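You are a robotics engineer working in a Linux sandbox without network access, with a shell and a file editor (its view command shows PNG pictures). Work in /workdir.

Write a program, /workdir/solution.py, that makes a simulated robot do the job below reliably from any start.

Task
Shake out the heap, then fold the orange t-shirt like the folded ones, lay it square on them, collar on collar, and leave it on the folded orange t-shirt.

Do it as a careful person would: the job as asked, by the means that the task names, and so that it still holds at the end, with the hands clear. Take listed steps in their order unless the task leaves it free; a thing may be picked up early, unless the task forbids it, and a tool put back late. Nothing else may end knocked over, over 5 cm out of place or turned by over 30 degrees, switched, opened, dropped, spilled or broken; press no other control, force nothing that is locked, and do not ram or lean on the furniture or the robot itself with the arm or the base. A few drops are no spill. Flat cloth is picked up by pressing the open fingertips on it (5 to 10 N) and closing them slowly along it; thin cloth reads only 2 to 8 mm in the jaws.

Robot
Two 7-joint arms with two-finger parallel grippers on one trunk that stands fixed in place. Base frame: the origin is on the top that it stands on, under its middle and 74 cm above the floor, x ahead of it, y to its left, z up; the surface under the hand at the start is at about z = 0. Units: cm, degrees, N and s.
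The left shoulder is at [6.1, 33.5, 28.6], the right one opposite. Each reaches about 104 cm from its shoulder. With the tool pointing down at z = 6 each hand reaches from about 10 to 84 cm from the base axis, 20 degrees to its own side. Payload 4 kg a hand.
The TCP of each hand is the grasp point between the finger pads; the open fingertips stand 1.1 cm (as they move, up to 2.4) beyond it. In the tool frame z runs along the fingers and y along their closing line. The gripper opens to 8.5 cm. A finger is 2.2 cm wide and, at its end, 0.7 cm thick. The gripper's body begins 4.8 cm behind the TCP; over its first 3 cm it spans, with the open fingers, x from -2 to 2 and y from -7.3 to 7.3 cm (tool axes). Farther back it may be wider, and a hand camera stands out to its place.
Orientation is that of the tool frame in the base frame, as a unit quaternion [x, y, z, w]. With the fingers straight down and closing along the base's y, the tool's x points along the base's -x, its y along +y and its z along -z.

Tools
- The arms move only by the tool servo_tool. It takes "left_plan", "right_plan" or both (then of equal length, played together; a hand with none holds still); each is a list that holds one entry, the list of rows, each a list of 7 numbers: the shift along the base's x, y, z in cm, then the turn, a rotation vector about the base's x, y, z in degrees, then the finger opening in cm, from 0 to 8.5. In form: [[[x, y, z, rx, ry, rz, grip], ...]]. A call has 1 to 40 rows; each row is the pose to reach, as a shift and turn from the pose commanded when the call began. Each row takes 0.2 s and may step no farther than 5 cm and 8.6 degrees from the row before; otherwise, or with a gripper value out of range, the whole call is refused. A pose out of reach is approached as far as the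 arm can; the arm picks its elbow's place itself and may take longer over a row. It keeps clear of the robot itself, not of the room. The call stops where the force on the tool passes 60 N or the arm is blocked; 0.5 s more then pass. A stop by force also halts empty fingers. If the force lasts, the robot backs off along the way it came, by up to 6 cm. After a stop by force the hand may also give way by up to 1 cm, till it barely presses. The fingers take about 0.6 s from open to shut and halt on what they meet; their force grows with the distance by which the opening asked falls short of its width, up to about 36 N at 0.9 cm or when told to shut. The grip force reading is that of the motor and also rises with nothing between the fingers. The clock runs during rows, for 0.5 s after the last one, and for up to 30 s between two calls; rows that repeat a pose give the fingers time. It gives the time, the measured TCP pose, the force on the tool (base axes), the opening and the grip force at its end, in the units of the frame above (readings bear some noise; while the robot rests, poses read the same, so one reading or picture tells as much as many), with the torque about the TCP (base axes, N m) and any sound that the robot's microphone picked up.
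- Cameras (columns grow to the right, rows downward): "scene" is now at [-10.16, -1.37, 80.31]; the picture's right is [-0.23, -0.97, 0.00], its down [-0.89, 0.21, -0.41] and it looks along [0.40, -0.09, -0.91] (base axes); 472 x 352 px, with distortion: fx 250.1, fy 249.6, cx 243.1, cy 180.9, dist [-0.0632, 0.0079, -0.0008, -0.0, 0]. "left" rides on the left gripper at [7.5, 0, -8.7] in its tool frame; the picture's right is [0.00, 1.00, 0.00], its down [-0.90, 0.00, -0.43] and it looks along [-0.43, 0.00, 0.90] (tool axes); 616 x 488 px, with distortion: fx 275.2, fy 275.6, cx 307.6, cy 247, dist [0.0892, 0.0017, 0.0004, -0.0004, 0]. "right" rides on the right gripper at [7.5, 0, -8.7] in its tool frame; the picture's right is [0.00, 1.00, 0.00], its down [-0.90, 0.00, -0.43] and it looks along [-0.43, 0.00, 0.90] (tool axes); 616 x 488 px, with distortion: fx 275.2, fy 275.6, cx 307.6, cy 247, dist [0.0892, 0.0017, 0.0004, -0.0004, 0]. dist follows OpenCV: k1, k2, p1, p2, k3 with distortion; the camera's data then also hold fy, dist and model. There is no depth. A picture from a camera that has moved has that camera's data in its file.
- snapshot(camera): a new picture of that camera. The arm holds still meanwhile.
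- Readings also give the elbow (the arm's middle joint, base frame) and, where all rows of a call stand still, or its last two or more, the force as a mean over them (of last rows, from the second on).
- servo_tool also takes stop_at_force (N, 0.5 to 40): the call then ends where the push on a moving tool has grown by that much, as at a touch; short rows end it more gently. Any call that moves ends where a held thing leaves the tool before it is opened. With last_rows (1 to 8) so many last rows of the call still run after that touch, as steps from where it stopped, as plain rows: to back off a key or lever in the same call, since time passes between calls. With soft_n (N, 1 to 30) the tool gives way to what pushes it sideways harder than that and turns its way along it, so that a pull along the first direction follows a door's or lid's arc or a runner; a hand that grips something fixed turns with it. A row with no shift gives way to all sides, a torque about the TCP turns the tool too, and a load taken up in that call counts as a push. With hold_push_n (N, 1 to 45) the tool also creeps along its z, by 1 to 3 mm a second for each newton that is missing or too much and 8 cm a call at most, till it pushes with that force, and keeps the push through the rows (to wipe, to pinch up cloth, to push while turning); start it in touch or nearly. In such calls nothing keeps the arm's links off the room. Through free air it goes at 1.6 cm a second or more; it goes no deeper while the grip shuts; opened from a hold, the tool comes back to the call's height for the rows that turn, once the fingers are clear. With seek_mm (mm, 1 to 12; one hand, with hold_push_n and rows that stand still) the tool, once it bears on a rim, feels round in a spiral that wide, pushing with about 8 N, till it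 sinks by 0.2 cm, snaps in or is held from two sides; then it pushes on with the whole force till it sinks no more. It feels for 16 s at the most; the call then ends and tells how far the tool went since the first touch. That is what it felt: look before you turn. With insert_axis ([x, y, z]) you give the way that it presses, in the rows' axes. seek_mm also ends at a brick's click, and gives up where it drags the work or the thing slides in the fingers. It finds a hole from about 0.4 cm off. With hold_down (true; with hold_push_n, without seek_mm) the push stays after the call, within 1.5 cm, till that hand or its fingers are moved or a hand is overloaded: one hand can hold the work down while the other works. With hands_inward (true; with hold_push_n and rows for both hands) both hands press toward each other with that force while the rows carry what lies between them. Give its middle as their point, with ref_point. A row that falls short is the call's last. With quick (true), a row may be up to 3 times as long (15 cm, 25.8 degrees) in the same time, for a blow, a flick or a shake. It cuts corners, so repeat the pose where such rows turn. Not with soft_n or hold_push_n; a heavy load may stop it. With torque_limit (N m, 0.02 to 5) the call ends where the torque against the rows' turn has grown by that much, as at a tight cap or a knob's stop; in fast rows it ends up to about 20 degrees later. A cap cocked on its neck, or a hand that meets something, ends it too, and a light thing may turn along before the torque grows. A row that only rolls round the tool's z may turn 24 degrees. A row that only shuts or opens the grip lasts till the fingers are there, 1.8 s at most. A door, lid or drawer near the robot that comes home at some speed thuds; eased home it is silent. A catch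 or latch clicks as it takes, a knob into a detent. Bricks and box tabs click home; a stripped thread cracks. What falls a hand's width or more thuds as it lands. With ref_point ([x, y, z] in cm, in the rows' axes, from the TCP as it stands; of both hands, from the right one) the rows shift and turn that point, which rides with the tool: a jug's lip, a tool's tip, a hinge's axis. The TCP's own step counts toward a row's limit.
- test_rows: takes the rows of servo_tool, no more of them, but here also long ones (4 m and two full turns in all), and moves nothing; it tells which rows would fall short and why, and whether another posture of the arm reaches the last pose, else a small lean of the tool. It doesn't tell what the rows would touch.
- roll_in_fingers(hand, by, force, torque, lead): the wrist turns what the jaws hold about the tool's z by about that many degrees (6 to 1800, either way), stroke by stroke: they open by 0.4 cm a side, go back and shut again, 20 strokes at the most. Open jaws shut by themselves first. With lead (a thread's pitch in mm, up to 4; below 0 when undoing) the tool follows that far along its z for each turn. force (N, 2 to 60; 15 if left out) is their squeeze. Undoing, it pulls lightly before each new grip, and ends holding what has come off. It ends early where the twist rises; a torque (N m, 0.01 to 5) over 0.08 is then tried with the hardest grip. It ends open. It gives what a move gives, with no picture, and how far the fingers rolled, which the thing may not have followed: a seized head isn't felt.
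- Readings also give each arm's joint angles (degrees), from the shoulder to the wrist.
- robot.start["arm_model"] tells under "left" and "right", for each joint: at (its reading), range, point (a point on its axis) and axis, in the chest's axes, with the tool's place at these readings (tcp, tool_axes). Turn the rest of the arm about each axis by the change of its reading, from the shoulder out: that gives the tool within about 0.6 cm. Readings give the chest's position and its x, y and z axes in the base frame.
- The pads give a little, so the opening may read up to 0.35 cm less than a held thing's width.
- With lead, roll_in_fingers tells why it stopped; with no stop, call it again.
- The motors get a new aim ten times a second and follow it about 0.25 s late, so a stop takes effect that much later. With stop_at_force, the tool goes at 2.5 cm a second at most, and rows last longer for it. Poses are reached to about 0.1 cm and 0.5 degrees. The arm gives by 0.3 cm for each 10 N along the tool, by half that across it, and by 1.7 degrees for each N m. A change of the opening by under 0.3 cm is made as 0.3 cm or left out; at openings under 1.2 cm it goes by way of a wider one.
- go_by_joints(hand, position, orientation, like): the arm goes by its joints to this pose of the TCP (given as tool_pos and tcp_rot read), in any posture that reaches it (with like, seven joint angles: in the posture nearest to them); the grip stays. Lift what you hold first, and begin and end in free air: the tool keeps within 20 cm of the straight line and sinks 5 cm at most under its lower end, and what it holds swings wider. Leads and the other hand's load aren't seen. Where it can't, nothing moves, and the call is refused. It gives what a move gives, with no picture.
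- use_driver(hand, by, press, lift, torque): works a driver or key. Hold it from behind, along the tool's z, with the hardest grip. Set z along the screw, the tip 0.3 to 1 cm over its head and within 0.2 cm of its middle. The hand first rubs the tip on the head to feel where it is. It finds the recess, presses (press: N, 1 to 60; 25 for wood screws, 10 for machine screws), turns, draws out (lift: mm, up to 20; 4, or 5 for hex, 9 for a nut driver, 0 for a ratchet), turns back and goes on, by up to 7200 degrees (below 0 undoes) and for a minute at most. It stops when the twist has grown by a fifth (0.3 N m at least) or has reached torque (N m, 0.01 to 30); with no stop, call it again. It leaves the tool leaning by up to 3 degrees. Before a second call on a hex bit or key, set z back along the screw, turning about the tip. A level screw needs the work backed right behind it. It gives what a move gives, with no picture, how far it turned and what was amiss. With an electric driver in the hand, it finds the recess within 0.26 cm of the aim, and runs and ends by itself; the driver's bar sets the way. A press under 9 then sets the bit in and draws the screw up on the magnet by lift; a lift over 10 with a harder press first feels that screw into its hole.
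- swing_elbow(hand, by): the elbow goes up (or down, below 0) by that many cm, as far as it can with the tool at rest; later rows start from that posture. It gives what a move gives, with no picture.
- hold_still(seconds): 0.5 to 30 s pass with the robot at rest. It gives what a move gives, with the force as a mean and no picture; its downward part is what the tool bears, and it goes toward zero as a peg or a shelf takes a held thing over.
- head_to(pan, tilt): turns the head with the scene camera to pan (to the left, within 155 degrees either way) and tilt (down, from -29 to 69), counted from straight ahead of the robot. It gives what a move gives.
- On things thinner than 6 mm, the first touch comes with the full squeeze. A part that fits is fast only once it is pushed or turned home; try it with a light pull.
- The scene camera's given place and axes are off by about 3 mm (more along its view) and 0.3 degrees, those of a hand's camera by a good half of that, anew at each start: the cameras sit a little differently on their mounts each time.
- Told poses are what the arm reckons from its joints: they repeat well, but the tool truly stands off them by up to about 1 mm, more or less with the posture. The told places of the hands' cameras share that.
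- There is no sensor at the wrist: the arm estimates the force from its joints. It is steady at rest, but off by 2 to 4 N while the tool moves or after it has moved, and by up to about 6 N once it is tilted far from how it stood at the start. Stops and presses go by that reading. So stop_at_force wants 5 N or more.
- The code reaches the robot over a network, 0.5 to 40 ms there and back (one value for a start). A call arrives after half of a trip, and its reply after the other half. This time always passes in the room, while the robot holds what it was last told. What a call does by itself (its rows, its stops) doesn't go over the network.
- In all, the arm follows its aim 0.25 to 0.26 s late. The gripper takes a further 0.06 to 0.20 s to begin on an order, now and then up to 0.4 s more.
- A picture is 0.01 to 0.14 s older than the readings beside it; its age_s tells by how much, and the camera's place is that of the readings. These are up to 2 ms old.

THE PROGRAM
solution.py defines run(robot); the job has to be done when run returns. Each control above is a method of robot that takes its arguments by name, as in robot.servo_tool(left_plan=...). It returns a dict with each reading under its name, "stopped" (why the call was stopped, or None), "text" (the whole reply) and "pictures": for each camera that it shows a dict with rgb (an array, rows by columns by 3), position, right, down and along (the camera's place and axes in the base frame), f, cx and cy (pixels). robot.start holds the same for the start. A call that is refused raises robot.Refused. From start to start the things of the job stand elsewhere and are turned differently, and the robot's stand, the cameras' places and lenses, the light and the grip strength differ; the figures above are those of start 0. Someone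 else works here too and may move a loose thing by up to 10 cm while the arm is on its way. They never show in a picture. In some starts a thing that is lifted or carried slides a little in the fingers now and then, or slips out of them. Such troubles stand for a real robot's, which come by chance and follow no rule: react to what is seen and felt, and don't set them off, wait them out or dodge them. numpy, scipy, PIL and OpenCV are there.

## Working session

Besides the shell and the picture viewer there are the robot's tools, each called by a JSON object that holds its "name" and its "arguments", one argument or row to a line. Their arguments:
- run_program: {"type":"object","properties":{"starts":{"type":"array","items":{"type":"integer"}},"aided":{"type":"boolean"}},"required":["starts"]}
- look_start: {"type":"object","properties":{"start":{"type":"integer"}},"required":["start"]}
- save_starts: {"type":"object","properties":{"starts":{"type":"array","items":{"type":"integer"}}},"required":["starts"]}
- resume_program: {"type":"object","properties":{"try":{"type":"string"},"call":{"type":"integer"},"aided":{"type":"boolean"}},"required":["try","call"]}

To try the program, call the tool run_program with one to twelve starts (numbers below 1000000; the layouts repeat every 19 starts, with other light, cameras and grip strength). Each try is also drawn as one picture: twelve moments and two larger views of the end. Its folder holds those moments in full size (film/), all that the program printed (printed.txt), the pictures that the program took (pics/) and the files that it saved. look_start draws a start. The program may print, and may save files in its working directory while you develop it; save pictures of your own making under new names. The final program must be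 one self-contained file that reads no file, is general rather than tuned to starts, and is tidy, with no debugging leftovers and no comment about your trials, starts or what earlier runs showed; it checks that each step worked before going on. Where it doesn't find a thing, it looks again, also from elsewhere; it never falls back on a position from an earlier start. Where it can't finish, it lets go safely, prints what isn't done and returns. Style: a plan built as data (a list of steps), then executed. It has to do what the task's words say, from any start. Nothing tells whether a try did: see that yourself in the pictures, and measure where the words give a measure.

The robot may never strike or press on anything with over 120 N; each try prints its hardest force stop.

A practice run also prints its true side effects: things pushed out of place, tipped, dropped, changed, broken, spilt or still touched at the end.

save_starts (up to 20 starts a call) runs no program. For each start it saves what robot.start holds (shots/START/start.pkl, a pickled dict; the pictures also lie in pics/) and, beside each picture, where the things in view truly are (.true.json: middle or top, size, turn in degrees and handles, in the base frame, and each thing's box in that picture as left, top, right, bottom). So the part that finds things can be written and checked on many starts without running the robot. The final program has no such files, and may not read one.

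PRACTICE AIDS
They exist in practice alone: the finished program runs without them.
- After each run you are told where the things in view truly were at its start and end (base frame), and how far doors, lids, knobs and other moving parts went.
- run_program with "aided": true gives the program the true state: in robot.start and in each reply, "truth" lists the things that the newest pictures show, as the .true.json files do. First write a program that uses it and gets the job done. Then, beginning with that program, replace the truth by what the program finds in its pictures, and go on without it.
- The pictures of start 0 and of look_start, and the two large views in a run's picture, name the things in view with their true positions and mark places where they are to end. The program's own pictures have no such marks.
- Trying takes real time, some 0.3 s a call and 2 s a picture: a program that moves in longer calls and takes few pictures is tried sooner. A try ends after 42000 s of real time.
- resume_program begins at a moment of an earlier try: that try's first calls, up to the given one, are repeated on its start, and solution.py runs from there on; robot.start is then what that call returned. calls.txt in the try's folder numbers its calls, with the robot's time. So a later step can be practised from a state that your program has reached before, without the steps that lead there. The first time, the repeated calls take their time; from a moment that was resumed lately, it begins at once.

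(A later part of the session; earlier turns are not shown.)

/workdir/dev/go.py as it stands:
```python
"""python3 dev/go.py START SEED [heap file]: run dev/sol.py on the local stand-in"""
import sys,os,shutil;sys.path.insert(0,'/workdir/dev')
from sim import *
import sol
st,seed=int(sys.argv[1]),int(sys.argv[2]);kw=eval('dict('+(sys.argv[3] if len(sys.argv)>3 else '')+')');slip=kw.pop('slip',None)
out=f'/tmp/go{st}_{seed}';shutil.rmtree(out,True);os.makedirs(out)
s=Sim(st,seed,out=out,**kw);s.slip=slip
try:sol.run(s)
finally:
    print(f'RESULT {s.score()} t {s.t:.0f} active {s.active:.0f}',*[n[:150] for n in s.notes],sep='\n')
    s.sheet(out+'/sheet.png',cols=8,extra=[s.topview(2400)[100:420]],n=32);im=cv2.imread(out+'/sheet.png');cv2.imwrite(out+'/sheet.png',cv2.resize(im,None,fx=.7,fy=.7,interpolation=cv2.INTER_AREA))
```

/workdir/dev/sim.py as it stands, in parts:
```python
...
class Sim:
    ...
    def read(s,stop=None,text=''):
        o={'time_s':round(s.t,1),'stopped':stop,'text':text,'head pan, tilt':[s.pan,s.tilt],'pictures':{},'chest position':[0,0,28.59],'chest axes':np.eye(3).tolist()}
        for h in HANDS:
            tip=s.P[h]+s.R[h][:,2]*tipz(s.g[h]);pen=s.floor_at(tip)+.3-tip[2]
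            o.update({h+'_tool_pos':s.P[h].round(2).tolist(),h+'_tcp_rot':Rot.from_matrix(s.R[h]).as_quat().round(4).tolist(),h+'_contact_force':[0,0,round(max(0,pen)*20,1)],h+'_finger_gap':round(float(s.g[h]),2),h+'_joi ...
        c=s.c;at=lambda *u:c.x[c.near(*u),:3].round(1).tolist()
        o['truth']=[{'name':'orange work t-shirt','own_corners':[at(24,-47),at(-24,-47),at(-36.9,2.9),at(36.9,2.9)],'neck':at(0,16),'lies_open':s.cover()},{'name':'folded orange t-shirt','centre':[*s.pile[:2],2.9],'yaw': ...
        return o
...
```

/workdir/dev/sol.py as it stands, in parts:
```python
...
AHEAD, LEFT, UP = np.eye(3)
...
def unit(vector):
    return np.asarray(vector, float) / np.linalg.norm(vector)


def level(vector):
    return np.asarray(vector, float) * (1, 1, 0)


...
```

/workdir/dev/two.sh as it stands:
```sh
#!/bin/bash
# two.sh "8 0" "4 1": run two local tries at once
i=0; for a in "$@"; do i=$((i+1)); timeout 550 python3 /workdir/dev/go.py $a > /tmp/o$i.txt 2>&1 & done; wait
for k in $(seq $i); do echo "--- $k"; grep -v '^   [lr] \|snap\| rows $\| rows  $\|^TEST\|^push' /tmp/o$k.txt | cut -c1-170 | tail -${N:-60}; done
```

```bash
cd /workdir; sed -n 1,420p dev/sol.py
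```

```text
"""Shake out a heaped t-shirt, fold it like those on the pile and lay it square on them.

The shirt is brought into both hands by its sleeves, shaken and laid open, front up. It is then lifted
by its middle and laid down doubled, and at last lifted along one side and laid on the pile in an S,
which turns both sides under. Lengths are in cm.
"""
import time  #D
from collections import namedtuple

import cv2
import numpy as np
from scipy.spatial.transform import Rotation

HANDS = ("left", "right")
SIDE = {"left": 1, "right": -1}
OTHER = {"left": "right", "right": "left"}
AHEAD, LEFT, UP = np.eye(3)
HAND_LENGTH = 31.0                       # from the wrist to the TCP
WRIST_REACH = (29.0, 68.0)               # from the shoulder, with a margin
HAND_CAMERA = np.array([7.5, 0.0, -8.7])
EASY_POSTURE = [0, 0, 0, 90, 0, 90, 0]
GRIP_DEPTH = 2.0                         # from the TCP to where held cloth leaves the fingers
PINCH_GAP = 4.5
EMPTY_GAP = 0.1

# The shirt's pattern: u toward its left sleeve, v toward its collar, from the middle of the print.
HALF_OUTLINE = [(0, 16.3), (4, 17), (8, 19), (9.6, 17.4), (21.7, 12.5), (36.9, 2.9), (30.1, -10.1),
                (25, -9.3), (24, -17), (24, -47)]
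STRIPES = [(-22, -17), (-33.5, -28)]     # on the front alone
PRINT_SIZE = (9.5, 2.1)                  # half its width and height
SLEEVE_TIP = np.array([36.9, 2.9])
SLEEVE_WAY = np.array([0.966, 0.26])     # the way that this corner points
COLLAR_TOP = 19.0
SIDE_FOLD = 13.75
CROSS_FOLD = -17.3
PILE_HEIGHT = 3.7
PATTERN_CORNER = np.array([-60.0, -70.0])
PATTERN_SCALE = 4                        # pixels per cm
BARE, CLOTH, STRIPE, PRINT = range(4)

SHOW = (51, 4, 72)                       # where the hands hold the shirt up before the head
WORK_PLACE = 42.5                        # how far left of the pile's middle the shirt is spread
LONGEST_SPAN = 75
SLEEVE_SPAN = 61                         # the least span of a shirt held by the ends of its sleeves
MAX_ROUNDS = 6

Pose = namedtuple("Pose", "point rot grip", defaults=(None, None, None))


class Setback(Exception):
    """A step did not work; the plan is gone through afresh from how things are."""


def note(*a):  #D
    print(*[np.round(x, 2).tolist() if isinstance(x, (np.ndarray, float)) else x for x in a], flush=True)  #D


def unit(vector):
    return np.asarray(vector, float) / np.linalg.norm(vector)


def level(vector):
    return np.asarray(vector, float) * (1, 1, 0)


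def turned(vector, degrees):
    return Rotation.from_euler("z", degrees, degrees=True).apply(vector)


class Frame(namedtuple("Frame", "origin u v")):
    """A plane in the room, with the axes of the shirt's pattern."""

    def at(self, u, v, up=0.0):
        return self.origin + np.multiply.outer(u, self.u) + np.multiply.outer(v, self.v) + up * UP

    def grid(self, us, vs):
        return self.at(*np.meshgrid(us, vs))

    def place_of(self, point):
        return np.stack([(point - self.origin) @ self.u, (point - self.origin) @ self.v], -1)


# ---------------------------------------------------------------- seeing

def draw_pattern(half_width=99.0, bottom=-99.0):
    """The flat shirt as a map of BARE, CLOTH, STRIPE and PRINT, cut off at the given folds."""
    outline = np.array(HALF_OUTLINE + [(-u, v) for u, v in HALF_OUTLINE[:0:-1]])
    image = np.zeros((110 * PATTERN_SCALE, 120 * PATTERN_SCALE), np.uint8)
    cv2.fillPoly(image, [np.round((outline - PATTERN_CORNER) * PATTERN_SCALE).astype(np.int32)], CLOTH)
    v, u = np.indices(image.shape) / PATTERN_SCALE + PATTERN_CORNER[::-1, None, None]
    for low, high in STRIPES:
        image[(v > low) & (v < high) & (image > 0)] = STRIPE
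    image[(abs(u) < PRINT_SIZE[0]) & (abs(v) < PRINT_SIZE[1])] = PRINT
    image[(abs(u) > half_width) | (v < bottom)] = BARE
    return image


OPEN = draw_pattern()
DOUBLED = draw_pattern(bottom=CROSS_FOLD)
FOLDED = draw_pattern(SIDE_FOLD, CROSS_FOLD)


def pattern_at(pattern, places):
    index = np.round((places - PATTERN_CORNER) * PATTERN_SCALE).astype(int)
    return pattern[index[..., 1].clip(0, pattern.shape[0] - 1), index[..., 0].clip(0, pattern.shape[1] - 1)]


def hang_length(place):
    """How long the shirt hangs from this place."""
    return np.linalg.norm(np.array(HALF_OUTLINE) - (-abs(place[0]), place[1]), axis=1).max()


def colours(picture, points):
    """What the picture shows at a 2-D array of points in the room; black outside its view."""
    ray = points - picture["position"]
    depth = np.maximum(ray @ picture["along"], 1e-3)
    x, y = ray @ picture["right"] / depth, ray @ picture["down"] / depth
    k1, k2, p1, p2, k3 = picture["dist"]
    r = np.minimum(x * x + y * y, 3)
    gain = 1 + r * (k1 + r * (k2 + r * k3))
    column = (x * gain + 2 * p1 * x * y + p2 * (r + 2 * x * x)) * picture["f"] + picture["cx"]
    row = (y * gain + 2 * p2 * x * y + p1 * (r + 2 * y * y)) * picture["fy"] + picture["cy"]
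    column[r >= 3] = -9
    return cv2.remap(picture["rgb"], column.astype(np.float32), row.astype(np.float32),
                     cv2.INTER_LINEAR).astype(np.float32)


def is_orange(rgb):
    red, green, blue = np.moveaxis(rgb + 4, -1, 0)
    return (red > 1.42 * green) & (green > 1.3 * blue) & (red > 60)


def over_pile(pile, points, margin):
    u, v = np.moveaxis(pile.place_of(points), -1, 0)
    return (abs(u) < SIDE_FOLD + margin) & (v > CROSS_FOLD - margin) & (v < COLLAR_TOP + margin)


def before_pile(pile, picture, points, margin=2.5):
    """Which of the points have the pile behind them, as the picture's camera sees them."""
    ray = points - picture["position"]
    ray = ray / np.minimum(ray[..., 2:], -1e-3)
    return np.any([over_pile(pile, picture["position"] + ray * (z - picture["position"][2]), margin)
                   for z in (0, PILE_HEIGHT)], axis=0)


def evidence(picture, points, pile=None):
    """1 where orange cloth shows, -1 where something else does; 0 if dark, out of view or maybe the pile."""
    rgb = colours(picture, points)
    orange = 1 if pile is None else ~before_pile(pile, picture, points, 1.5)
    return np.where(is_orange(rgb), orange, np.where(rgb[..., 0] > 85, -1, 0)).astype(np.float32)


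def window(half, scale):
    return np.stack(np.meshgrid(*(np.arange(-size * scale, size * scale + 1) / scale for size in half)), -1)


def slide(see, wanted, guess, centre, half, slack, turns, scale):
    """Shift and turn a level frame till the map wanted, of centre +- half, best fits see(points)."""
    us, vs = np.moveaxis(window(np.add(half, slack), scale), -1, 0)
    best = (guess, -1.0)
    for degrees in turns:
        frame = Frame(guess.at(*centre), turned(guess.u, degrees), turned(guess.v, degrees))
        fits = cv2.matchTemplate(see(frame.at(us, vs)), wanted.astype(np.float32), cv2.TM_CCORR)
        _, score, _, spot = cv2.minMaxLoc(cv2.GaussianBlur(fits, (3, 3), 0) / abs(wanted).sum())
        if score > best[1]:
            best = (frame._replace(origin=frame.at(*(np.array(spot) / scale - slack - centre))), score)
    return best


def match(picture, pattern, guess, centre, half, slack, turns, pile=None, scale=2):
    """The frame in which a window of the pattern fits, and the share that agrees less that which does not."""
    wanted = np.choose(pattern_at(pattern, window(half, scale) + centre), [-1, 1, -1, 0])
    return slide(lambda points: evidence(picture, points, pile), wanted, guess, np.array(centre), half, slack, turns, scale)


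def match_pile(picture, guess, slack, turn):
    rough, _ = match(picture, FOLDED, guess, (0.0, 1.0), (18, 22), slack, range(-turn, turn + 1, 5), scale=1)
    return match(picture, FOLDED, rough, (0.0, 1.0), (18, 22), 2, np.arange(-3.5, 3.6, 0.7), scale=4)


def match_print(picture, guess, slack):
    """The frame that has the dark print in its middle, and how clearly that shows."""
    def see(points):
        red = colours(picture, points)[..., 0]
        return np.clip((1 - red / max(1, np.percentile(red, 65)) - 0.1) / 0.25, 0, 1).astype(np.float32)

    inside = pattern_at(OPEN, window((12, 4), 4)) == PRINT
    return slide(see, inside - inside.mean(), guess, np.zeros(2), (12, 4), slack, np.arange(-10, 10.1, 1), 4)


def frames_apart(one, other):
    """How far apart two frames put the corners of a folded shirt."""
    corners = np.meshgrid([-SIDE_FOLD, SIDE_FOLD], [CROSS_FOLD, COLLAR_TOP])
    return np.linalg.norm(level(one.at(*corners) - other.at(*corners)), axis=-1).max()


def overhang(picture, pile, margin):
    """The area of orange cloth that shows farther than margin beyond the pile's edges."""
    points = pile.at(*np.moveaxis(window((40, 40), 4), -1, 0))
    cloth = cv2.morphologyEx(is_orange(colours(picture, points)).astype(np.uint8), cv2.MORPH_OPEN, np.ones((3, 3)))
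    _, parts = cv2.connectedComponents(cloth)
    joined = np.isin(parts, parts[over_pile(pile, points, 0) & (cloth > 0)])
    return (joined & ~over_pile(pile, points, margin)).sum() / 16


def loose_cloth(picture, pile, centre, half, scale):
    """The largest stretch of orange beside the pile: its mask, and the table point of each pixel."""
    xs, ys = (np.arange(-size, size, 1 / scale) for size in half)
    points = Frame(level(centre) + 0.5 * UP, AHEAD, LEFT).grid(xs, ys)
    mask = is_orange(colours(picture, points)) & ~before_pile(pile, picture, points)
    mask = cv2.morphologyEx(mask.astype(np.uint8), cv2.MORPH_OPEN, np.ones((scale, scale), np.uint8))
    _, parts = cv2.connectedComponents(cv2.dilate(mask, np.ones((7 * scale, 7 * scale), np.uint8)))
    sizes = np.bincount(parts[mask > 0], minlength=2)
    return mask * (parts == max(1, sizes.argmax())), points


def outer_corner(mask, points, scale, merit, inset):
    """A point just inside that place of the outline which has the highest merit."""
    outlines, _ = cv2.findContours(mask.astype(np.uint8), cv2.RETR_EXTERNAL, cv2.CHAIN_APPROX_NONE)
    outlines = [outline[:, 0] for outline in outlines if cv2.contourArea(outline) > 12 * scale ** 2]
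    inside = points[cv2.distanceTransform(mask.astype(np.uint8), cv2.DIST_L2, 5) > inset * scale]
    if not outlines or not len(inside):
        return None
    columns, rows = np.vstack(outlines).T
    corner = points[rows, columns][merit[rows, columns].argmax()]
    return level(inside[np.linalg.norm(inside - corner, axis=1).argmin()])


def heap_shape(mask, points, scale):
    """The middle of a heap's bulk, and for each pixel how far and slender it sticks out from there."""
    disc = cv2.getStructuringElement(cv2.MORPH_ELLIPSE, (11 * scale + 1,) * 2)
    bulk = cv2.morphologyEx(mask.astype(np.uint8), cv2.MORPH_CLOSE, disc)
    depth = cv2.distanceTransform(bulk, cv2.DIST_L2, 5)
    middle = level(points[depth >= 0.7 * depth.max()].mean(0))
    return middle, np.linalg.norm(points - middle, axis=2) - 25 * cv2.GaussianBlur(bulk.astype(np.float32), (0, 0), 5 * scale)


def hanging_tip(pictures, top, pile):
    """The lowest tip of what hangs from top: where the outlines in all the pictures meet."""
    offsets = np.arange(-14.0, 14.1, 0.8)
    x, y = (a.ravel() for a in np.meshgrid(offsets, offsets))
    heights = np.arange(9.0, top[2] - 20, 0.7)
    points = level(top) + np.stack(np.broadcast_arrays(x, y, heights[:, None]), -1)
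    votes = np.array([evidence(picture, points, pile) for picture in pictures])
    solid = (votes.min(0) >= 0) & (votes.sum(0) >= 2)
    runs = np.flatnonzero(np.convolve(solid.sum(1) >= 2, np.ones(8), "valid") == 8)
    if not len(runs):
        return None
    near_tip = slice(runs[0] + 1, runs[0] + 4)
    return level(points[near_tip][solid[near_tip]].mean(0)) + UP * heights[runs[0]]


def sharpened_tip(pictures, tip):
    """Where the rays to the cloth's lowest point cross, in close pictures taken level with the tip."""
    normal, moment = 0.002 * np.eye(3), 0.002 * tip
    for picture in pictures:
        across = unit(np.cross(tip - picture["position"], UP))
        points = Frame(tip, across, UP).grid(np.arange(-10, 10, 0.15), np.arange(-4, 6, 0.15))
        mask = cv2.morphologyEx(is_orange(colours(picture, points)).astype(np.uint8), cv2.MORPH_OPEN, np.ones((3, 3)))
        _, parts = cv2.connectedComponents(mask)
        hanging = points[np.isin(parts, parts[-1][mask[-1] > 0])]
        if len(hanging):
            lowest = hanging[hanging[:, 2].argmin()]
            end = hanging[np.linalg.norm((hanging - lowest) * (1, 1, 2.5), axis=1) < 3]
            ray = unit(level(end.mean(0)) + UP * lowest[2] - picture["position"])
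            off_ray = np.eye(3) - np.outer(ray, ray)
            normal, moment = normal + off_ray, moment + off_ray @ picture["position"]
    return np.linalg.solve(normal, moment)


def ridge_sag(picture, left, right):
    """How far the top of the cloth between the hands sags in the middle."""
    span = np.linalg.norm(right - left)
    shares, depths = np.linspace(0.2, 0.8, 25), np.arange(-6, 30, 0.25)
    seen = is_orange(colours(picture, Frame(left, unit(right - left), -UP).grid(shares * span, depths)))
    solid = cv2.erode(seen.astype(np.uint8), np.ones((5, 1), np.uint8)) > 0
    tops = np.where(solid.any(0), depths[solid.argmax(0)] - 0.5, depths[-1])
    return float(np.percentile(tops / (4 * shares * (1 - shares)), 35))


def flap_places(ends, span, side, along, depth):
    """The pattern's places on one of the two flaps that hang from the line between the held ends."""
    line = (ends[1] - ends[0]) / span
    down = side * unit([-line[1], line[0]])
    return ends[0] + along[..., None] * line + depth[..., None] * down


def hanging_look(ends, span, side, along, depth):
    """Where a shirt so held shows orange, with the given side's flap nearer to the camera."""
    near, far = (pattern_at(OPEN, flap_places(ends, span, k, along, depth)) for k in (side, -side))
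    kinds = np.where(near != BARE, near, far)
    front_shows = (near != BARE) == (side < 0)
    return (kinds != BARE) & ~((kinds == STRIPE) & front_shows)


def read_hold(picture, pile, left, right, sag, expected):
    """Which places of the pattern the two hands hold, and how well that explains the picture."""
    span = np.linalg.norm(right - left)
    along, depth = np.meshgrid(np.arange(-14, span + 14, 1.25), np.arange(0, 70, 1.25))
    droop = sag * np.maximum(0, 4 * along / span * (1 - along / span)) * np.maximum(0, 1 - depth / 35)
    points = Frame(left, unit(right - left), -UP).at(along, depth + droop)
    seen = is_orange(colours(picture, points))
    counts = ~(before_pile(pile, picture, points) & seen)
    along, depth, seen = along[counts], depth[counts], seen[counts]

    def merit(ends, side):
        drawn = hanging_look(ends, span, side, along, depth)
        slack = np.linalg.norm(ends[1] - ends[0]) - span - 2
        surprise = sum(min(30, np.linalg.norm(end - expected[h]), 8 + np.linalg.norm(end * (-1, 1) - expected[h]))
                       for h, end in zip(HANDS, ends) if h in expected)
        surprise += 12 * (ends[0, 0] < ends[1, 0])
        return (drawn & seen).sum() / max(1, (drawn | seen).sum()) - 0.0006 * slack ** 2 - 0.0015 * surprise

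    def refined(score, ends, side):
        for step in (3, 1.5, 0.75):
            for _ in range(5):
                tries = [ends + step * way.reshape(2, 2) for way in np.vstack([np.eye(4), -np.eye(4)])]
                scores = [merit(other, side) for other in tries]
                if max(scores) <= score:
                    break
                score, ends = max(scores), tries[np.argmax(scores)]
        return score, ends, side

    marks = [(22.5, -45.5), (12, -45.5), (34, 2), (30, -8), (20, 11), (7.5, 17), (22, -25)]
    marks += [(-u, v) for u, v in marks]
    pairs = [np.array([a, b], float) for a in marks for b in marks]
    seeds = [(merit(ends, side), ends, side) for ends in pairs for side in (1, -1)
             if -8 < np.linalg.norm(ends[1] - ends[0]) - span < 14]
    if not seeds:
        return {}, 0.0
    seeds.sort(key=lambda seed: -seed[0])
    fits = [refined(*seed) for seed in seeds[:8]]
    note("fits", [(round(float(f[0]), 2), f[1].round().astype(int).tolist(), f[2]) for f in sorted(fits, key=lambda f: -f[0])[:5]])  #D
    score, ends, _ = max(fits, key=lambda fit: fit[0])
    return dict(zip(HANDS, ends)), score


# ---------------------------------------------------------------- moving

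def fingertip(gap):
    """How far the fingertips stand beyond the TCP."""
    return float(np.interp(gap, [0, 2, 4, 6, 8.5], [2.4, 2.33, 2.14, 1.8, 1.1]))


def tool_rotation(jaws, fingers):
    jaws = unit(jaws - fingers * (jaws @ fingers))
    return Rotation.from_matrix(np.stack([np.cross(jaws, fingers), jaws, fingers], 1))


class Arms:
    """Moves both hands through lists of poses and watches what they hold."""

    def __init__(self, robot):
        self.robot = robot
        self.state = robot.start
        self.shoulder = {h: np.array([6.05, 33.5 * SIDE[h], 28.6]) for h in HANDS}
        self.pose = {h: self.measured(h, 8.5) for h in HANDS}
        self.holding = set()
        self.t0 = time.time()  #D

    def measured(self, hand, grip):
        return Pose(np.array(self.state[hand + "_tool_pos"]), Rotation.from_quat(self.state[hand + "_tcp_rot"]), grip)

    def tip(self, hand):
        pose = self.pose[hand]
        return pose.point + pose.rot.apply(UP) * GRIP_DEPTH

    def span(self):
        return np.linalg.norm(self.tip("left") - self.tip("right"))

    def push(self, hand):
        return self.state[hand + "_contact_force"][2]

    def picture(self, camera):
        reply = self.robot.snapshot(camera=camera)
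        self.log("snap " + camera, reply, True)  #D
        picture = dict(reply["pictures"][camera])
        picture.update({key: np.array(picture[key]) for key in ("position", "right", "down", "along")})
        return picture

    def log(self, tag, s, short=False):  #D
        t = [t for t in s.get("truth") or [] if "work" in t["name"]]  #D
        print(f"[{time.time() - self.t0:.0f}s sim {s.get('time_s', '')}] {tag} {(s.get('stopped') or '')[:100]}", *([] if short else [f"\n   {h[0]} {np.round(s[h + '_tool_pos'], 1).tolist()} F{s[h + '_contact_force']} gap {s[h + '_finger_gap']} q{np.round(s[h + '_joint angles']).astype(int).tolist()}" for h in HANDS]), *([f"T {t[0]['own_corners']} {t[0]['neck']} {t[0].get('lies_open')}"] if t and short else []), flush=True)  #D

    def aim(self, hand, point, fingers=-UP, camera=None, grip=None, most_roll=180):
        """The pose at point whose fingers are as near to the given direction as the wrist allows."""
        line = point - self.shoulder[hand]
        far, fingers = np.linalg.norm(line), unit(fingers)
        least, most = (np.arccos(np.clip((far ** 2 + HAND_LENGTH ** 2 - reach ** 2) / (2 * far * HAND_LENGTH), -1, 1))
                       for reach in WRIST_REACH)
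        angle = np.clip(np.arccos(fingers @ line / far), least, most)
        fingers = unit(line) * np.cos(angle) + unit(fingers - line * (fingers @ line) / far ** 2) * np.sin(angle)
        easy = level(line - HAND_LENGTH * fingers)
        roll = 0 if camera is None else np.degrees(np.arctan2(np.cross(easy, camera)[2], easy @ camera))
        return Pose(point, tool_rotation(np.cross(turned(easy, np.clip(roll, -most_roll, most_roll)), UP), fingers), grip)

    def bearing(self, hand, point, fingers, camera=None):
        """The like pose that has the held cloth at point."""
        pose = self.aim(hand, point - unit(fingers) * GRIP_DEPTH, fingers, camera, most_roll=120)
        return pose._replace(point=point - pose.rot.apply(UP) * GRIP_DEPTH)

    def flat_rotation(self, hand, point, camera):
        """A rotation with both fingertips level at point, the camera as near as may be to that side."""
        options = []
        for turn in range(-90, 91, 10):
            facing = turned(unit(level(camera)), turn)
            for lean in range(-44, 45, 4):
                fingers = facing * np.sin(np.radians(lean)) - UP * np.cos(np.radians(lean))
                reach = [np.linalg.norm(point + UP * z - HAND_LENGTH * fingers - self.shoulder[hand]) for z in (2, 10)]
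                strain = max(0, WRIST_REACH[0] - 1 - min(reach)) + max(0, max(reach) - WRIST_REACH[1] - 1)
                options.append((abs(turn) + 1.5 * abs(lean) + 100 * strain, facing, fingers))
        _, facing, fingers = min(options, key=lambda option: option[0])
        return tool_rotation(np.cross(facing, UP), fingers)

    def move(self, *ways, pace=4.8, turn=8.4):
        """Go through the ways, each a dict of Poses by hand; it may set its own "pace" or "rows"."""
        hands = [h for h in HANDS if any(h in way for way in ways)]
        rows = [{h: self.pose[h] for h in hands}]
        for way in ways:
            old = rows[-1]
```

```bash
cd /workdir; sed -n 420,940p dev/sol.py
```

```text
            old = rows[-1]
            new = {h: Pose(*(a if b is None else b for a, b in zip(old[h], way.get(h, Pose())))) for h in hands}
            spin = {h: (new[h].rot * old[h].rot.inv()).as_rotvec() for h in hands}
            count = int(np.ceil(max([way.get("rows", 1)]
                                    + [np.linalg.norm(new[h].point - old[h].point) / way.get("pace", pace) for h in hands]
                                    + [np.degrees(np.linalg.norm(spin[h])) / turn for h in hands])))
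            rows += [{h: Pose(old[h].point + (new[h].point - old[h].point) * share,
                              Rotation.from_rotvec(spin[h] * share) * old[h].rot, new[h].grip) for h in hands}
                     for share in np.arange(1, count + 1) / count]
        for first in range(1, len(rows), 40):
            self.play(rows[first:first + 40], quick=pace > 4.8 or turn > 8.4)

    def play(self, rows, quick):
        plans = {h + "_plan": [[[*map(float, row[h].point - self.pose[h].point),
                                 *map(float, (row[h].rot * self.pose[h].rot.inv()).as_rotvec(degrees=True)),
                                 float(row[h].grip)] for row in rows]] for h in rows[0]}
        t = self.robot.test_rows(**plans)["text"]  #D
        if "short" in t: print("TEST", t[:400])  #D
        self.state = self.robot.servo_tool(quick=quick, **plans)
        self.log(f"{len(rows)} rows", self.state)  #D
        miss = 0.0
        for hand, goal in rows[-1].items():
            reached = self.measured(hand, goal.grip)
            off = np.linalg.norm(reached.point - goal.point)
            there = off < 1 and (reached.rot * goal.rot.inv()).magnitude() < 0.06 and not self.state["stopped"]
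            self.pose[hand] = goal if there else reached
            miss = max(miss, off)
            if goal.grip > 1:
                self.holding.discard(hand)
        lost = {h for h in self.holding if self.state[h + "_finger_gap"] < EMPTY_GAP}
        self.holding -= lost
        if lost:
            raise Setback("the shirt slipped out of the fingers")
        if self.state["stopped"] or miss > 4:
            raise Setback(self.state["stopped"] or "a hand did not get to its place")

    def swift(self, *ways):
        self.move(*ways, pace=9, turn=15)

    def carry(self, *ways):
        self.move(*ways, pace=7, turn=12)

    def wait(self, seconds):
        self.state = self.robot.hold_still(seconds=seconds)

    def unwind(self, hand, pose):
        """Take the empty hand to the pose with all its joints near the middle of their ranges."""
        try:
            self.state = self.robot.go_by_joints(hand=hand, position=pose.point.tolist(),
                                                 orientation=pose.rot.as_quat().tolist(), like=EASY_POSTURE)
            self.log("joints", self.state)  #D
            self.pose[hand] = self.measured(hand, self.pose[hand].grip)
        except self.robot.Refused as refusal:
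            print("REFUSED", refusal)  #D
            self.swift({hand: pose})

    def overhead(self, hand, target, height):
        """The pose that puts this hand's camera over the target."""
        camera = unit(unit(level(target - self.shoulder[hand])) + AHEAD)
        fingers = 0.18 * camera - UP
        rot = self.aim(hand, level(target) + UP * (height - 9) - camera * 6, fingers, camera).rot
        return self.aim(hand, level(target) + UP * height - rot.apply(HAND_CAMERA), fingers, camera, 8.5)

    def hover(self, hand, point, camera, height=20):
        """The pose before point from which the hand looks at it and then goes to pinch there."""
        rot = self.flat_rotation(hand, point, camera)
        fingers = rot.apply(UP)
        return self.aim(hand, point + fingers * height / fingers[2], fingers, np.cross(UP, rot.apply(LEFT)), PINCH_GAP)

    def pinch(self, spots, *approach):
        """Press the open fingertips on the cloth and close them along it; spots: point and camera side."""
        rots = {h: self.flat_rotation(h, *spots[h]) for h in spots}
        sunk = {h: 0.05 for h in spots}

        def touch(gap, up=0.0, **extra):
            return {**extra, **{h: Pose(spots[h][0] - rot.apply([0, 0, fingertip(gap)])
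                                        + UP * (up - sunk[h] + abs(rot.apply(AHEAD)[2])), rot, gap)
                                for h, rot in rots.items()}}

        free = {h: self.push(h) for h in spots}
        self.swift(*approach, touch(PINCH_GAP, 7), touch(PINCH_GAP, 2, rows=1), touch(PINCH_GAP, pace=1.05))
        for _ in range(6):
            push = {h: self.push(h) - free[h] for h in spots}
            note("push", push)  #D
            if all(2.5 < force < 14 for force in push.values()):
                break
            for hand, force in push.items():
                sunk[hand] += np.clip((8 - force) * 0.03, -1, 0.25)
            self.move(touch(PINCH_GAP))
        self.move(touch(3), touch(1.5), touch(0, 0.1))
        return self.took(*spots)

    def took(self, *hands):
        full = {h for h in hands if self.state[h + "_finger_gap"] > EMPTY_GAP}
        self.holding |= full
        return full == set(hands)

    def letting_go(self, hands, shift, gap=PINCH_GAP, start=None):
        """The ways that open these hands where they are and then draw them off the cloth."""
        start = start or self.pose
        return [{"rows": 3, **{h: Pose(grip=gap) for h in hands}},
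                {"pace": 4.8, **{h: Pose(start[h].point + shift) for h in hands}}]


# ---------------------------------------------------------------- the job

class Job:
    """The steps of the job and what they hand on to each other."""

    def __init__(self, robot):
        self.arms = Arms(robot)
        self.pile = None                 # the frame of the pile's top shirt
        self.shirt = None                # the frame of the shirt while it lies spread
        self.hold = {}                   # the places of the pattern that the hands hold
        self.cameras = {}                # the sides on which the hands' cameras ride while they carry it

    def beside_pile(self, x, offset):
        """The table point at this x that lies by offset to the left of the pile's middle line."""
        point = self.pile.at(offset, 0.0)
        return level(point + self.pile.v * (x - point[0]) / self.pile.v[0])

    def pair(self, x, y, z, span, lean=0.6, cameras=None, **extra):
        """Both hands side by side, span apart, their fingers leaning ahead."""
        way = dict(extra)
        for hand, side in SIDE.items():
            point = np.array([x, y + side * span / 2, z], float)
            point[2] = max(z, 2.5 + PILE_HEIGHT * over_pile(self.pile, point, 5))
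            way[hand] = self.arms.bearing(hand, point, AHEAD * lean - LEFT * side * 0.35 - UP,
                                          cameras and cameras[hand])
        return way

    def make_ready(self):
        """Leave the shirt in one hand at most, and bring the free hands up to where they see the table."""
        arms = self.arms
        arms.holding = set(sorted(h for h in arms.holding if arms.state[h + "_finger_gap"] > EMPTY_GAP)[:1])
        for hand in sorted(set(HANDS) - arms.holding):
            if arms.pose[hand].grip < 8.5 or arms.pose[hand].point[2] < 20:
                arms.swift(*arms.letting_go([hand], UP * max(0, 24 - arms.pose[hand].point[2])), {hand: Pose(grip=8.5)})
            arms.unwind(hand, arms.overhead(hand, np.array([44, 48.0 * SIDE[hand], 0]), 55))
        for hand in list(arms.holding):
            point = arms.pose[hand].point
            arms.carry({hand: Pose(point + UP * max(0, 25 - point[2]))})
            arms.unwind(hand, arms.aim(hand, np.array([42, point[1], 45]), 0.3 * AHEAD - UP))

    def find_pile(self):
        arms = self.arms
        if self.pile is not None:
            return
        anywhere = Frame(np.array([42, 0, PILE_HEIGHT]), LEFT, -AHEAD)
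        for camera, pan in (("scene", 0), ("scene", -30), ("scene", 30), ("right", 30), ("left", 30)):
            arms.robot.head_to(pan=pan, tilt=58)
            pile, score = match_pile(arms.picture(camera), anywhere, 55, 30)
            note("pile", pile.origin, float(np.degrees(np.arctan2(-pile.u[0], pile.u[1]))), score)  #D
            if score > 0.75:
                break
        else:
            raise Setback("the pile is not in sight")
        arms.swift({"right": arms.overhead("right", pile.at(0.0, 1.0), 58)})
        self.pile = pile
        self.track_pile(arms.picture("right"), 0)
        arms.robot.head_to(pan=8, tilt=41)

    def track_pile(self, picture, least):
        """Follow the pile if the picture shows that it has moved by more than least."""
        pile, score = match_pile(picture, self.pile, 13, 15)
        note("pile", pile.origin, float(np.degrees(np.arctan2(-pile.u[0], pile.u[1]))), score, frames_apart(pile, self.pile))  #D
        if score > 0.7 and frames_apart(pile, self.pile) > least:
            self.pile = pile

    def find_shirt(self):
        """The middle of the shirt where it lies beside the pile, or None."""
        best, most = None, 60
        for camera in (*HANDS, "scene"):
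            mask, points = loose_cloth(self.arms.picture(camera), self.pile, np.array([35.0, 0, 0]), (42, 110), 1)
            if mask.sum() > most:
                best, most = level(points[mask > 0].mean(0)), mask.sum()
        return best

    def find_loose_end(self, hand, middle, inset):
        """A point on the end that sticks out farthest from the heap, seen twice alike from above."""
        arms, spot, post = self.arms, None, middle
        for height in (55, 46, 46, 46):
            line = level(post - arms.shoulder[hand])
            post = post + unit(line) * max(0, 27 - np.linalg.norm(line))
            arms.swift({hand: arms.overhead(hand, post, height), OTHER[hand]: self.aside(OTHER[hand])})
            mask, points = loose_cloth(arms.picture(hand), self.pile, middle, (40, 45), 4)
            if not mask.any():
                return None
            middle, merit = heap_shape(mask, points, 4)
            before, spot = spot, outer_corner(mask, points, 4, merit, inset)
            note("edge", middle, spot)  #D
            if spot is None or before is not None and np.linalg.norm(spot - before) < 3:
                break
            post = (middle + spot) / 2
        return spot

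    def take_edge(self):
        arms = self.arms
        for attempt in range(5):
            if arms.holding:
                return
            middle = self.find_shirt()
            if middle is None and not self.hold:
                raise Setback("the shirt is not in sight")
            hand = "left" if middle is None or middle[1] > -10 else "right"
            if middle is None:
                spot = self.pile.at(10.0 - 5 * attempt, 12.0 - attempt, 0.8)
            else:
                spot = self.find_loose_end(hand, middle, 2 + 0.3 * attempt)
            if spot is not None:
                camera = spot - arms.shoulder[hand]
                self.hold = {hand: SLEEVE_TIP * (SIDE[hand], 1)}
                if arms.pinch({hand: (spot + 0.2 * UP, camera)},
                              {hand: arms.hover(hand, spot, camera, 19), OTHER[hand]: self.aside(OTHER[hand])}):
                    return
                arms.swift({hand: arms.hover(hand, spot, camera, 19)})
            arms.swift({hand: self.aside(hand)})
        raise Setback("the shirt could not be pinched")

    def handy_side(self, hand, point, axis):
        """That end of the axis on which the hand's camera rides with less of a roll of the wrist."""
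        return axis * (1 if axis @ (point - self.arms.shoulder[hand]) > 0 else -1)

    def aside(self, hand):
        return self.arms.aim(hand, np.array([42, 42.0 * SIDE[hand], 42]), AHEAD * 0.4 - UP, grip=8.5)

    def take_lowest(self, holder):
        """Hang the shirt from one hand, take its lowest tip with the other and spread it out."""
        arms, taker, side = self.arms, OTHER[holder], SIDE[holder]
        spots = [self.beside_pile(42, 27 * side), self.beside_pile(42, -38 * side)]
        spots[0][1] = side * max(spots[0][1] * side, 8)
        foot = min(spots, key=lambda spot: abs(spot[1] - 12 * side))
        toward = LEFT * side

        def viewing(tip, back, aside=0.0):
            return arms.aim(taker, tip + UP * 6 - toward * back + AHEAD * aside, toward - 0.15 * UP, -toward, 8.5)

        def reaching(tip, back):
            fingers = unit(toward + UP * np.clip((tip[2] - 17) / 28, -0.15, 0.4))
            return arms.aim(taker, tip + UP * 1.4 - fingers * back, fingers, -toward, 8.5)

        def hanging(height):
            return arms.aim(holder, foot + UP * height, [0.8, -0.6 * side, (height - 100) / 25])

        start, height, tip = arms.pose[holder].point, 95, foot + UP * 21
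        ways = [{holder: hanging(height), taker: viewing(tip, 19, 17)}]
        if start[2] < 30:
            ways[:0] = [{holder: Pose(start + UP * 7)},
                        {holder: arms.aim(holder, foot + UP * 36, [0.3, 0, -1]), taker: viewing(tip + UP * 5, 32, 17)}]
        for _ in range(6):
            arms.carry(*ways)
            arms.wait(0.8)
            pictures = [arms.picture(taker)]
            tip = hanging_tip([*pictures, arms.picture("scene")], arms.tip(holder), self.pile)
            note("tip", tip)  #D
            if tip is None or tip[2] > 28:
                height = max(45, height - (20 if tip is None else tip[2] - 20))
                ways = [{holder: hanging(height), taker: viewing(foot + UP * 20, 19, 17)}]
                continue
            if tip[2] < 17:
                arms.swift({taker: viewing(foot + UP * max(tip[2], 13), 19, 17)})
                pictures = [arms.picture(taker)]
            ways = [{taker: viewing(foot + UP * max(tip[2], 13), 19, 17)}]
            arms.swift({taker: viewing(level(tip + foot) / 2 + UP * max(tip[2], 13), 16)})
            pictures.append(arms.picture(taker))
            tip = hanging_tip([*pictures, arms.picture("scene")], arms.tip(holder), self.pile)
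            note("tip", tip)  #D
            if tip is None:
                continue
            tip = sharpened_tip(pictures, tip)
            note("tip", tip)  #D
            arms.move({taker: reaching(tip, 11)}, {taker: reaching(tip, -0.3)}, {}, {taker: Pose(grip=0), "rows": 3})
            if arms.took(taker):
                break
            ways[:0] = [{taker: reaching(tip, 15)}]
        else:
            raise Setback("the hanging shirt could not be gripped")
        length = arms.span()
        arms.carry(self.pair(*SHOW, min(length - 2, LONGEST_SPAN), 1.2), {})
        self.look_at_hold(min(length + 3, LONGEST_SPAN))

    def look_at_hold(self, widest):
        """Draw the shirt taut between the hands and read from its look where they hold it."""
        arms = self.arms
        for tries_left in (3, 2, 1, 0):
            picture = arms.picture("scene")
            sag, span = ridge_sag(picture, arms.tip("left"), arms.tip("right")), arms.span()
            note("sag", sag, span)  #D
            if sag < 0.08 * span or span > widest - 1 or not tries_left:
                break
            slack = 8 * sag ** 2 / (3 * span)
            arms.move(self.pair(*SHOW, min(span + np.clip(slack, 1, 8), widest), 1.2, rows=2), {})
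        self.track_pile(picture, 4)
        hold, score = read_hold(picture, self.pile, arms.tip("left"), arms.tip("right"), sag, self.hold)
        note("hold", hold, score)  #D
        self.hold = hold if score > 0.7 else {}

    def at_sleeve(self, hand):
        u, v = self.hold[hand]
        return u * SIDE[hand] > 19 and v > -8

    def hang_of(self, places):
        """How far from the left hand and how deep these places of the pattern hang."""
        line = unit(self.hold["right"] - self.hold["left"])
        return (places - self.hold["left"]) @ line, abs((places - self.hold["left"]) @ [-line[1], line[0]])

    def next_regrip(self):
        """The hand whose own sleeve hangs lowest, clear of the hem, and can be taken next; or None."""
        for hand in self.hold:
            place = SLEEVE_TIP * (SIDE[hand], 1)
            _, depths = self.hang_of(np.array([place, place * (-1, 1), HALF_OUTLINE[-1], np.multiply(HALF_OUTLINE[-1], (-1, 1))]))
            if not self.at_sleeve(hand) and depths[0] > max(depths[1:]) + 6:
                return hand
        return None

    def regrip(self, hand):
        """Trail the shirt on the table so that this hand's sleeve lies bare, and take it by its tip."""
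        arms, place, way = self.arms, SLEEVE_TIP * (SIDE[hand], 1), SLEEVE_WAY * (SIDE[hand], 1)
        along, depth = self.hang_of(place)
        span = arms.span()
        along *= span / np.linalg.norm(self.hold["left"] - self.hold["right"])
        y = self.beside_pile(42, WORK_PLACE)[1]
        spot = np.array([47, y + span / 2 - along, 0])
        arms.move(self.pair(spot[0] + 24, y, depth + 13, span, 1.2, pace=6.5), self.pair(spot[0] + 7, y, depth + 1, span, 0.8),
                  self.pair(spot[0] - 27, y, max(7, depth - 27), span, 0.1),
                  self.pair(spot[0] - 29, y, 8, span, 0), pace=5.5, turn=10)
        camera = spot - arms.shoulder[hand]
        arms.swift(*arms.letting_go([hand], UP * 9, 6), {hand: arms.hover(hand, spot, camera, 26)})

        line = unit(self.hold["right"] - self.hold["left"])
        down = unit(place - self.hold["left"] - line * ((place - self.hold["left"]) @ line))
        outward = unit(AHEAD * (way @ down + 0.3) - LEFT * (way @ line))
        for height in (30, 26):
            mask, points = loose_cloth(arms.picture(hand), self.pile, spot, (16, 16), 4)
            corner = outer_corner(mask, points, 4, points @ outward, 1.8)
            note("corner", corner, "expected", spot, outward)  #D
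            if corner is not None and arms.pinch({hand: (corner, self.handy_side(hand, corner, np.cross(outward, UP)))}):
                break
            arms.swift({hand: arms.hover(hand, spot, camera, height)})
        else:
            raise Setback("the sleeve could not be pinched")
        self.hold[hand] = place - 2.5 * way
        length = np.linalg.norm(self.hold["left"] - self.hold["right"])
        span = min(arms.span(), 0.88 * length)
        arms.carry({hand: Pose(arms.pose[hand].point + UP * 8)},
                   self.pair(42, y * 0.6, 40, 0.85 * span, 0.4), self.pair(*SHOW, span, 1.2), {})
        self.look_at_hold(length if self.at_sleeve(OTHER[hand]) else 0.88 * length)

    def take_sleeves(self):
        """Change the hold, hand by hand, till each hand has the end of its own sleeve."""
        arms, kept = self.arms, None
        for attempt in range(8):
            if len(arms.holding) == 1:
                newest = OTHER[min(arms.holding)]
                self.hold.pop(newest, None)
                self.take_lowest(OTHER[newest])
            else:
                newest, kept = self.next_regrip(), None
                self.regrip(newest)
            if self.hold and all(self.at_sleeve(h) for h in HANDS) and arms.span() > SLEEVE_SPAN - attempt / 2:
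                return
            if not self.next_regrip():
                outermost = max(self.hold, key=lambda h: hang_length(self.hold[h]) + 20 * self.at_sleeve(h), default=newest)
                kept = outermost if outermost != kept else newest
                arms.carry(*arms.letting_go([OTHER[kept]], LEFT * SIDE[kept] * -8, 8.5))
        raise Setback("the sleeves were not found")

    def shake(self):
        span = self.arms.span()
        up, down = (self.pair(x, 4, z, span - 3, 1.2, rows=1) for x, z in ((54, 81), (48, 70)))
        self.arms.move(*[up, {}, down, {}] * 2, self.pair(*SHOW, span, 1.2, rows=3), pace=14, turn=20)
        self.arms.picture("scene")  #D

    def lay_open(self):
        arms = self.arms
        span = arms.span()
        y = max(self.beside_pile(x, WORK_PLACE)[1] for x in (35, 52))
        arms.move(self.pair(61, y, 62, span, 1.2), self.pair(70, y, 55, span, 1.2, pace=3.5),
                  self.pair(62, y, 42, span, 1.0), self.pair(20.5, y, 5, span, 0.1), pace=5.5, turn=10)
        left, right = self.hold["left"], self.hold["right"]
        u = turned(LEFT, -np.degrees(np.arctan2(*(left - right)[::-1])))
        frame = Frame(level(arms.tip("left") + arms.tip("right")) / 2 + 0.2 * UP, u, turned(u, 90))
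        self.shirt = frame._replace(origin=frame.at(*(left + right) / -2))

    def take_middle(self):
        arms = self.arms
        places = {h: np.array([22.0 * SIDE[h], CROSS_FOLD + 0.7]) for h in HANDS}
        spots = {h: level(self.shirt.at(*places[h])) for h in HANDS}
        self.cameras = {h: self.handy_side(h, spots[h] - LEFT * 8, LEFT) for h in HANDS}
        arms.swift(*arms.letting_go(HANDS, UP * 15, 6), {h: Pose(grip=PINCH_GAP) for h in HANDS})
        for hand in HANDS:
            arms.unwind(hand, arms.hover(hand, spots[hand], self.cameras[hand], 24))
        arms.picture("scene")  #D
        for hand in HANDS:
            frame, score = match(arms.picture(hand), OPEN, self.shirt, places[hand] - (0, 7), (9, 13), 10,
                                 range(-15, 16, 3), self.pile)
            spots[hand] = level(frame.at(*places[hand]))
            note("middle", hand, spots[hand], score)  #D
            if score < 0.62:
                raise Setback("the shirt does not lie open")
        across = unit(spots["left"] - spots["right"])
        if not arms.pinch({h: (spots[h], across * self.cameras[h][1]) for h in HANDS}):
            raise Setback("the shirt's sides could not be pinched")
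        self.hold = places

    def lay_doubled(self):
        """Lay the shirt so that its left side fold lies on the bare table, within reach of both hands."""
        arms = self.arms
        middle, span = (arms.tip("left") + arms.tip("right")) / 2, arms.span() - 0.5
        y = min(self.beside_pile(38, 40)[1], 20)
        if y < self.beside_pile(38, 28)[1]:
            y = min(self.beside_pile(x, -21.5)[1] for x in (28, 50))
        y -= SIDE_FOLD
        x = min(55, self.pile.at(0.0, CROSS_FOLD)[0] + 4)

        def line(x, y, z, lean, **extra):
            return self.pair(x, y, z, span, lean, self.cameras, **extra)

        arms.move({h: Pose(arms.pose[h].point + UP * 6) for h in HANDS}, line(middle[0] - 4, middle[1], 45, 0, pace=7),
                  line(x - 24, y, 45, 0), line(x - 34.5, y, 37, 0, pace=3), line(x, y, 2.5, -0.4), pace=5, turn=10)
        self.shirt = Frame(np.array([x + CROSS_FOLD, y, 0.3]), LEFT, -AHEAD)

    def take_side(self):
        arms = self.arms
        first, second = HANDS if self.shirt.origin[1] > self.pile.origin[1] else HANDS[::-1]
        near = "left" if self.shirt.origin[1] + self.pile.origin[1] + 2 * SIDE_FOLD < -2 else "right"
        self.hold = {near: np.array([SIDE_FOLD, 9.5]), OTHER[near]: np.array([SIDE_FOLD, -13.0])}
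        arms.swift(*arms.letting_go(HANDS, UP * 9 + AHEAD * 3, 3.5),
                   {h: Pose(arms.pose[h].point + UP * 20 - AHEAD * 8, grip=8.5) for h in HANDS})
        arms.unwind(second, arms.overhead(second, self.pile.at(4.0 * SIDE[second], 1.0), 56))
        arms.unwind(first, arms.overhead(first, self.shirt.at(4.0 * SIDE[first], 1.0), 56))
        arms.picture("scene")  #D
        self.track_pile(arms.picture(second), 2)
        picture = arms.picture(first)
        frame, score = match(picture, DOUBLED, self.shirt, (0.0, 1.0), (18, 22), 5, np.arange(-6, 6.1, 1.5), self.pile, 3)
        printed, clear = match_print(picture, frame, 4)
        note("doubled", frame.origin, frame.u, "expected", self.shirt.origin, score, "print", frame.place_of(printed.origin), printed.u, clear, frames_apart(frame, printed))  #D
        if score < 0.6 or clear < 0.15:
            raise Setback("the shirt does not lie doubled")
        self.shirt = frame = frame._replace(origin=frame.at(frame.place_of(printed.origin)[0], 0.0))
        spots = {h: (level(frame.at(*self.hold[h])) + 0.1 * UP, -frame.v) for h in HANDS}
        arms.swift(*({h: arms.hover(h, *spots[h], 14)} for h in (first, second)))
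        if not arms.pinch(spots):
            raise Setback("the doubled shirt could not be pinched")

    def lay_on_pile(self):
        arms, pile = self.arms, self.pile

        def line(u, up, lean, **extra):
            return {**extra, **{h: arms.bearing(h, pile.at(u, self.hold[h][1], up),
                                                -UP - pile.u * lean * SIDE[h], -pile.v) for h in HANDS}}

        clear = {h: arms.bearing(h, arms.tip(h) + UP * 30, -UP - LEFT * 0.4 * SIDE[h], AHEAD) for h in HANDS}
        arms.move({h: Pose(arms.pose[h].point + UP * 6) for h in HANDS}, clear, line(16, 54, 0.7))
        arms.picture("scene")  #D
        arms.move(line(11.5, 51.3, 0.7), line(-15, 26.6, 0.6), line(12.5, 1.5, 0.2))
        arms.picture("scene")  #D
        arms.swift(*arms.letting_go(HANDS, UP * 9 + pile.u * 3, 4))

    def check(self):
        """See from above that the shirt lies square on the pile with nothing sticking out."""
        arms, pile = self.arms, self.pile
        arms.swift({h: self.aside(h) for h in HANDS})
        arms.unwind("right", arms.overhead("right", pile.at(0.0, 1.0), 58))
        picture = arms.picture("right")
        arms.picture("scene")  #D
        printed, clear = match_print(picture, pile._replace(origin=pile.origin + UP), 6)
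        note("check", pile.place_of(printed.origin), printed.u, pile.u, clear, frames_apart(pile, printed), [overhang(picture, pile, m) for m in (1, 1.5, 2, 2.5)])  #D
        return  #D
        if clear < 0.15 or frames_apart(pile, printed) > 3:
            raise Setback("the shirt does not lie square on the pile")
        if overhang(picture, pile, 2) > 1:
            raise Setback("the shirt sticks out over the pile")

    def let_go(self):
        """Put down what is still held beside the pile and take the hands away."""
        arms = self.arms
        for _ in range(3):
            try:
                self.make_ready()
                for hand in list(arms.holding):
                    spot = self.beside_pile(40, WORK_PLACE)
                    arms.carry({hand: arms.aim(hand, spot + UP * 75)}, {hand: arms.aim(hand, spot + UP * 14)})
                    arms.carry(*arms.letting_go([hand], UP * 20, 8.5))
                return
            except Setback as setback:
                print("while letting go:", setback)


PLAN = [
    ("free the hands", Job.make_ready),
    ("find the pile", Job.find_pile),
    ("take the shirt by its edge", Job.take_edge),
    ("take it by both sleeves", Job.take_sleeves),
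    ("shake it out", Job.shake),
    ("lay it open", Job.lay_open),
    ("take it by its middle", Job.take_middle),
    ("lay it down doubled", Job.lay_doubled),
    ("take it along one side", Job.take_side),
    ("fold it onto the pile", Job.lay_on_pile),
    ("check it", Job.check),
]


def run(robot):
    job = Job(robot)
    for _ in range(MAX_ROUNDS):
        for done, (name, step) in enumerate(PLAN):
            print("==", name)  #D
            try:
                step(job)
            except (Setback, robot.Refused) as setback:
                print(f"could not {name}: {setback}")
                break
        else:
            print("the shirt lies folded on the pile")
            return
    job.let_go()
    print("not done:", "; ".join(name for name, _ in PLAN[done:]))
```

```bash
cd /workdir; python3 - <<'E'
s=open('dev/sol.py').read()
s=s.replace("""        toward = LEFT * side

        def viewing""","""        line = level(foot - arms.shoulder[holder])
        foot, toward = foot + unit(line) * max(0, 44 - np.linalg.norm(line)), LEFT * side

        def viewing""")
s=s.replace("""foot + UP * height, [0.8, -0.6 * side, (height - 100) / 25])""","""foot + UP * height, unit(line) + UP * (height - 100) / 25)""")
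open('dev/sol.py','w').write(s)
E
cat dev/batch.sh dev/bsum.sh; N=14 dev/two.sh "4 1" "13 2"
```

```text
#!/bin/bash
# batch.sh NAME "args" ... : local tries in the background, on a frozen copy of the program
n=$1; shift; mkdir -p /tmp/b_$n; cp /workdir/dev/sol.py /tmp/b_$n/sol.py
sed "s#^import sol#sys.path.insert(0,'/tmp/b_$n');import sol#" /workdir/dev/go.py > /tmp/b_$n/go.py
printf '%s\n' "$@" | xargs -P2 -d '\n' -I{} bash -c 'a=$0; timeout 1500 python3 /tmp/b_'$n'/go.py $a > "/tmp/b_'$n'/o_$(echo $a | cut -d" " -f1,2 | tr " " _).txt" 2>&1' {}
#!/bin/bash
for f in /tmp/b_$1/o_*.txt; do echo "$(basename $f .txt): holds $(grep -c '^hold' $f) regrips $(grep -c '^corner' $f) | $(grep '^could not\|^not done\|Error' $f | cut -c1-75 | sed 's/could not //' | tr '\n' ';') $(grep ^RESULT $f | sed 's/(+-[0-9.]*)//g')"; done
--- 1
== fold it onto the pile
== check it
[127s sim 135.2] joints  
check [-0.5, -0.5] [0.06, 1.0, 0.0] [0.06, 1.0, 0.0] 0.22 0.71 [np.float64(0.0), np.float64(0.0), np.float64(0.0), np.float64(0.0)]
the shirt lies folded on the pile
RESULT along -16.1..18.3 (+-18.2) across -12.7..14.3 (+-13.8) top 5.9 neck -14.2,-1.7,3.8 t 135 active 87
24.1 left grips 55 at [(-8, -24), (-8, -16), (-4, -40), (-4, -36), (-4, -28), (-4, -24), (-4, -20), (-4, -16), (0, -36), (0, -32), (0, -28), (0, -24),
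36.0 right grips 8 at [(-36, 0), (-36, 4), (-32, 4)]
50.5 left grips 6 at [(20, -48), (20, -44), (24, -48), (24, -44)]
65.2 left grips 5 at [(32, 4), (36, 0), (36, 4)]
91.7 left grips 5 at [(20, -16)]
91.7 right grips 5 at [(-20, -16)]
119.4 left grips 11 at [(12, -24), (12, -20), (12, -12), (16, -24), (16, -12)]
119.4 right grips 11 at [(12, -48), (12, -44), (12, 8), (16, -48), (16, 8)]
--- 2
[120s sim 137.6] joints  
check [-0.25, 0.0] [0.1, 1.0, 0.0] [0.1, 1.0, 0.0] 0.22 0.25 [np.float64(0.0), np.float64(0.0), np.float64(0.0), np.float64(0.0)]
the shirt lies folded on the pile
RESULT along -16.2..17.2 (+-18.2) across -12.5..13.8 (+-13.8) top 5.8 neck -14.7,-1.2,3.8 t 138 active 85
23.6 left grips 49 at [(-8, -24), (-8, -16), (-4, -28), (-4, -24), (-4, -20), (-4, -16), (-4, -12), (0, -36), (0, -32), (0, -28), (0, -24), (0, -20), 
35.1 right grips 9 at [(-36, 0), (-36, 4), (-32, 4), (-32, 8)]
49.9 left grips 5 at [(20, -48), (24, -48), (24, -44)]
64.7 left grips 5 at [(32, 4), (36, 0), (36, 4)]
92.6 left grips 5 at [(20, -16), (24, -16)]
92.6 right grips 5 at [(-24, -16), (-20, -16)]
93.4 left short (8, 1.2, [-70, 28, -37, 49, 1, 117, -55])
93.4 right short (24, 0.8, [-79, 24, -41, 55, 1, 117, 104])
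122.5 left grips 7 at [(12, -44), (12, 8), (16, -44), (16, 8)]
122.5 right grips 10 at [(12, -24), (12, -20), (12, -16), (12, -12), (16, -12)]
```

```bash
cd /workdir; cp dev/sol.py solution.py; ls runs; nohup dev/batch.sh a "6 2 slip=[45,150]" "0 3 heap='odd'" "1 1" "2 2" "7 1" "9 2" "10 3" "16 1" "3 2" "5 1" "11 2" "15 1" "18 3" "12 1 slip=[100]" "17 2 slip=[125]" "8 3 slip=[20]" > /dev/null 2>&1 &
```

```text
002_start1
003_start0
004_start0
004_start3
004_start5
004_start8
005_start3
006_start3
007_start3
008_start4
008_start8
009_start4
009_start8
010_start4
010_start8
011_start14
011_start4
```

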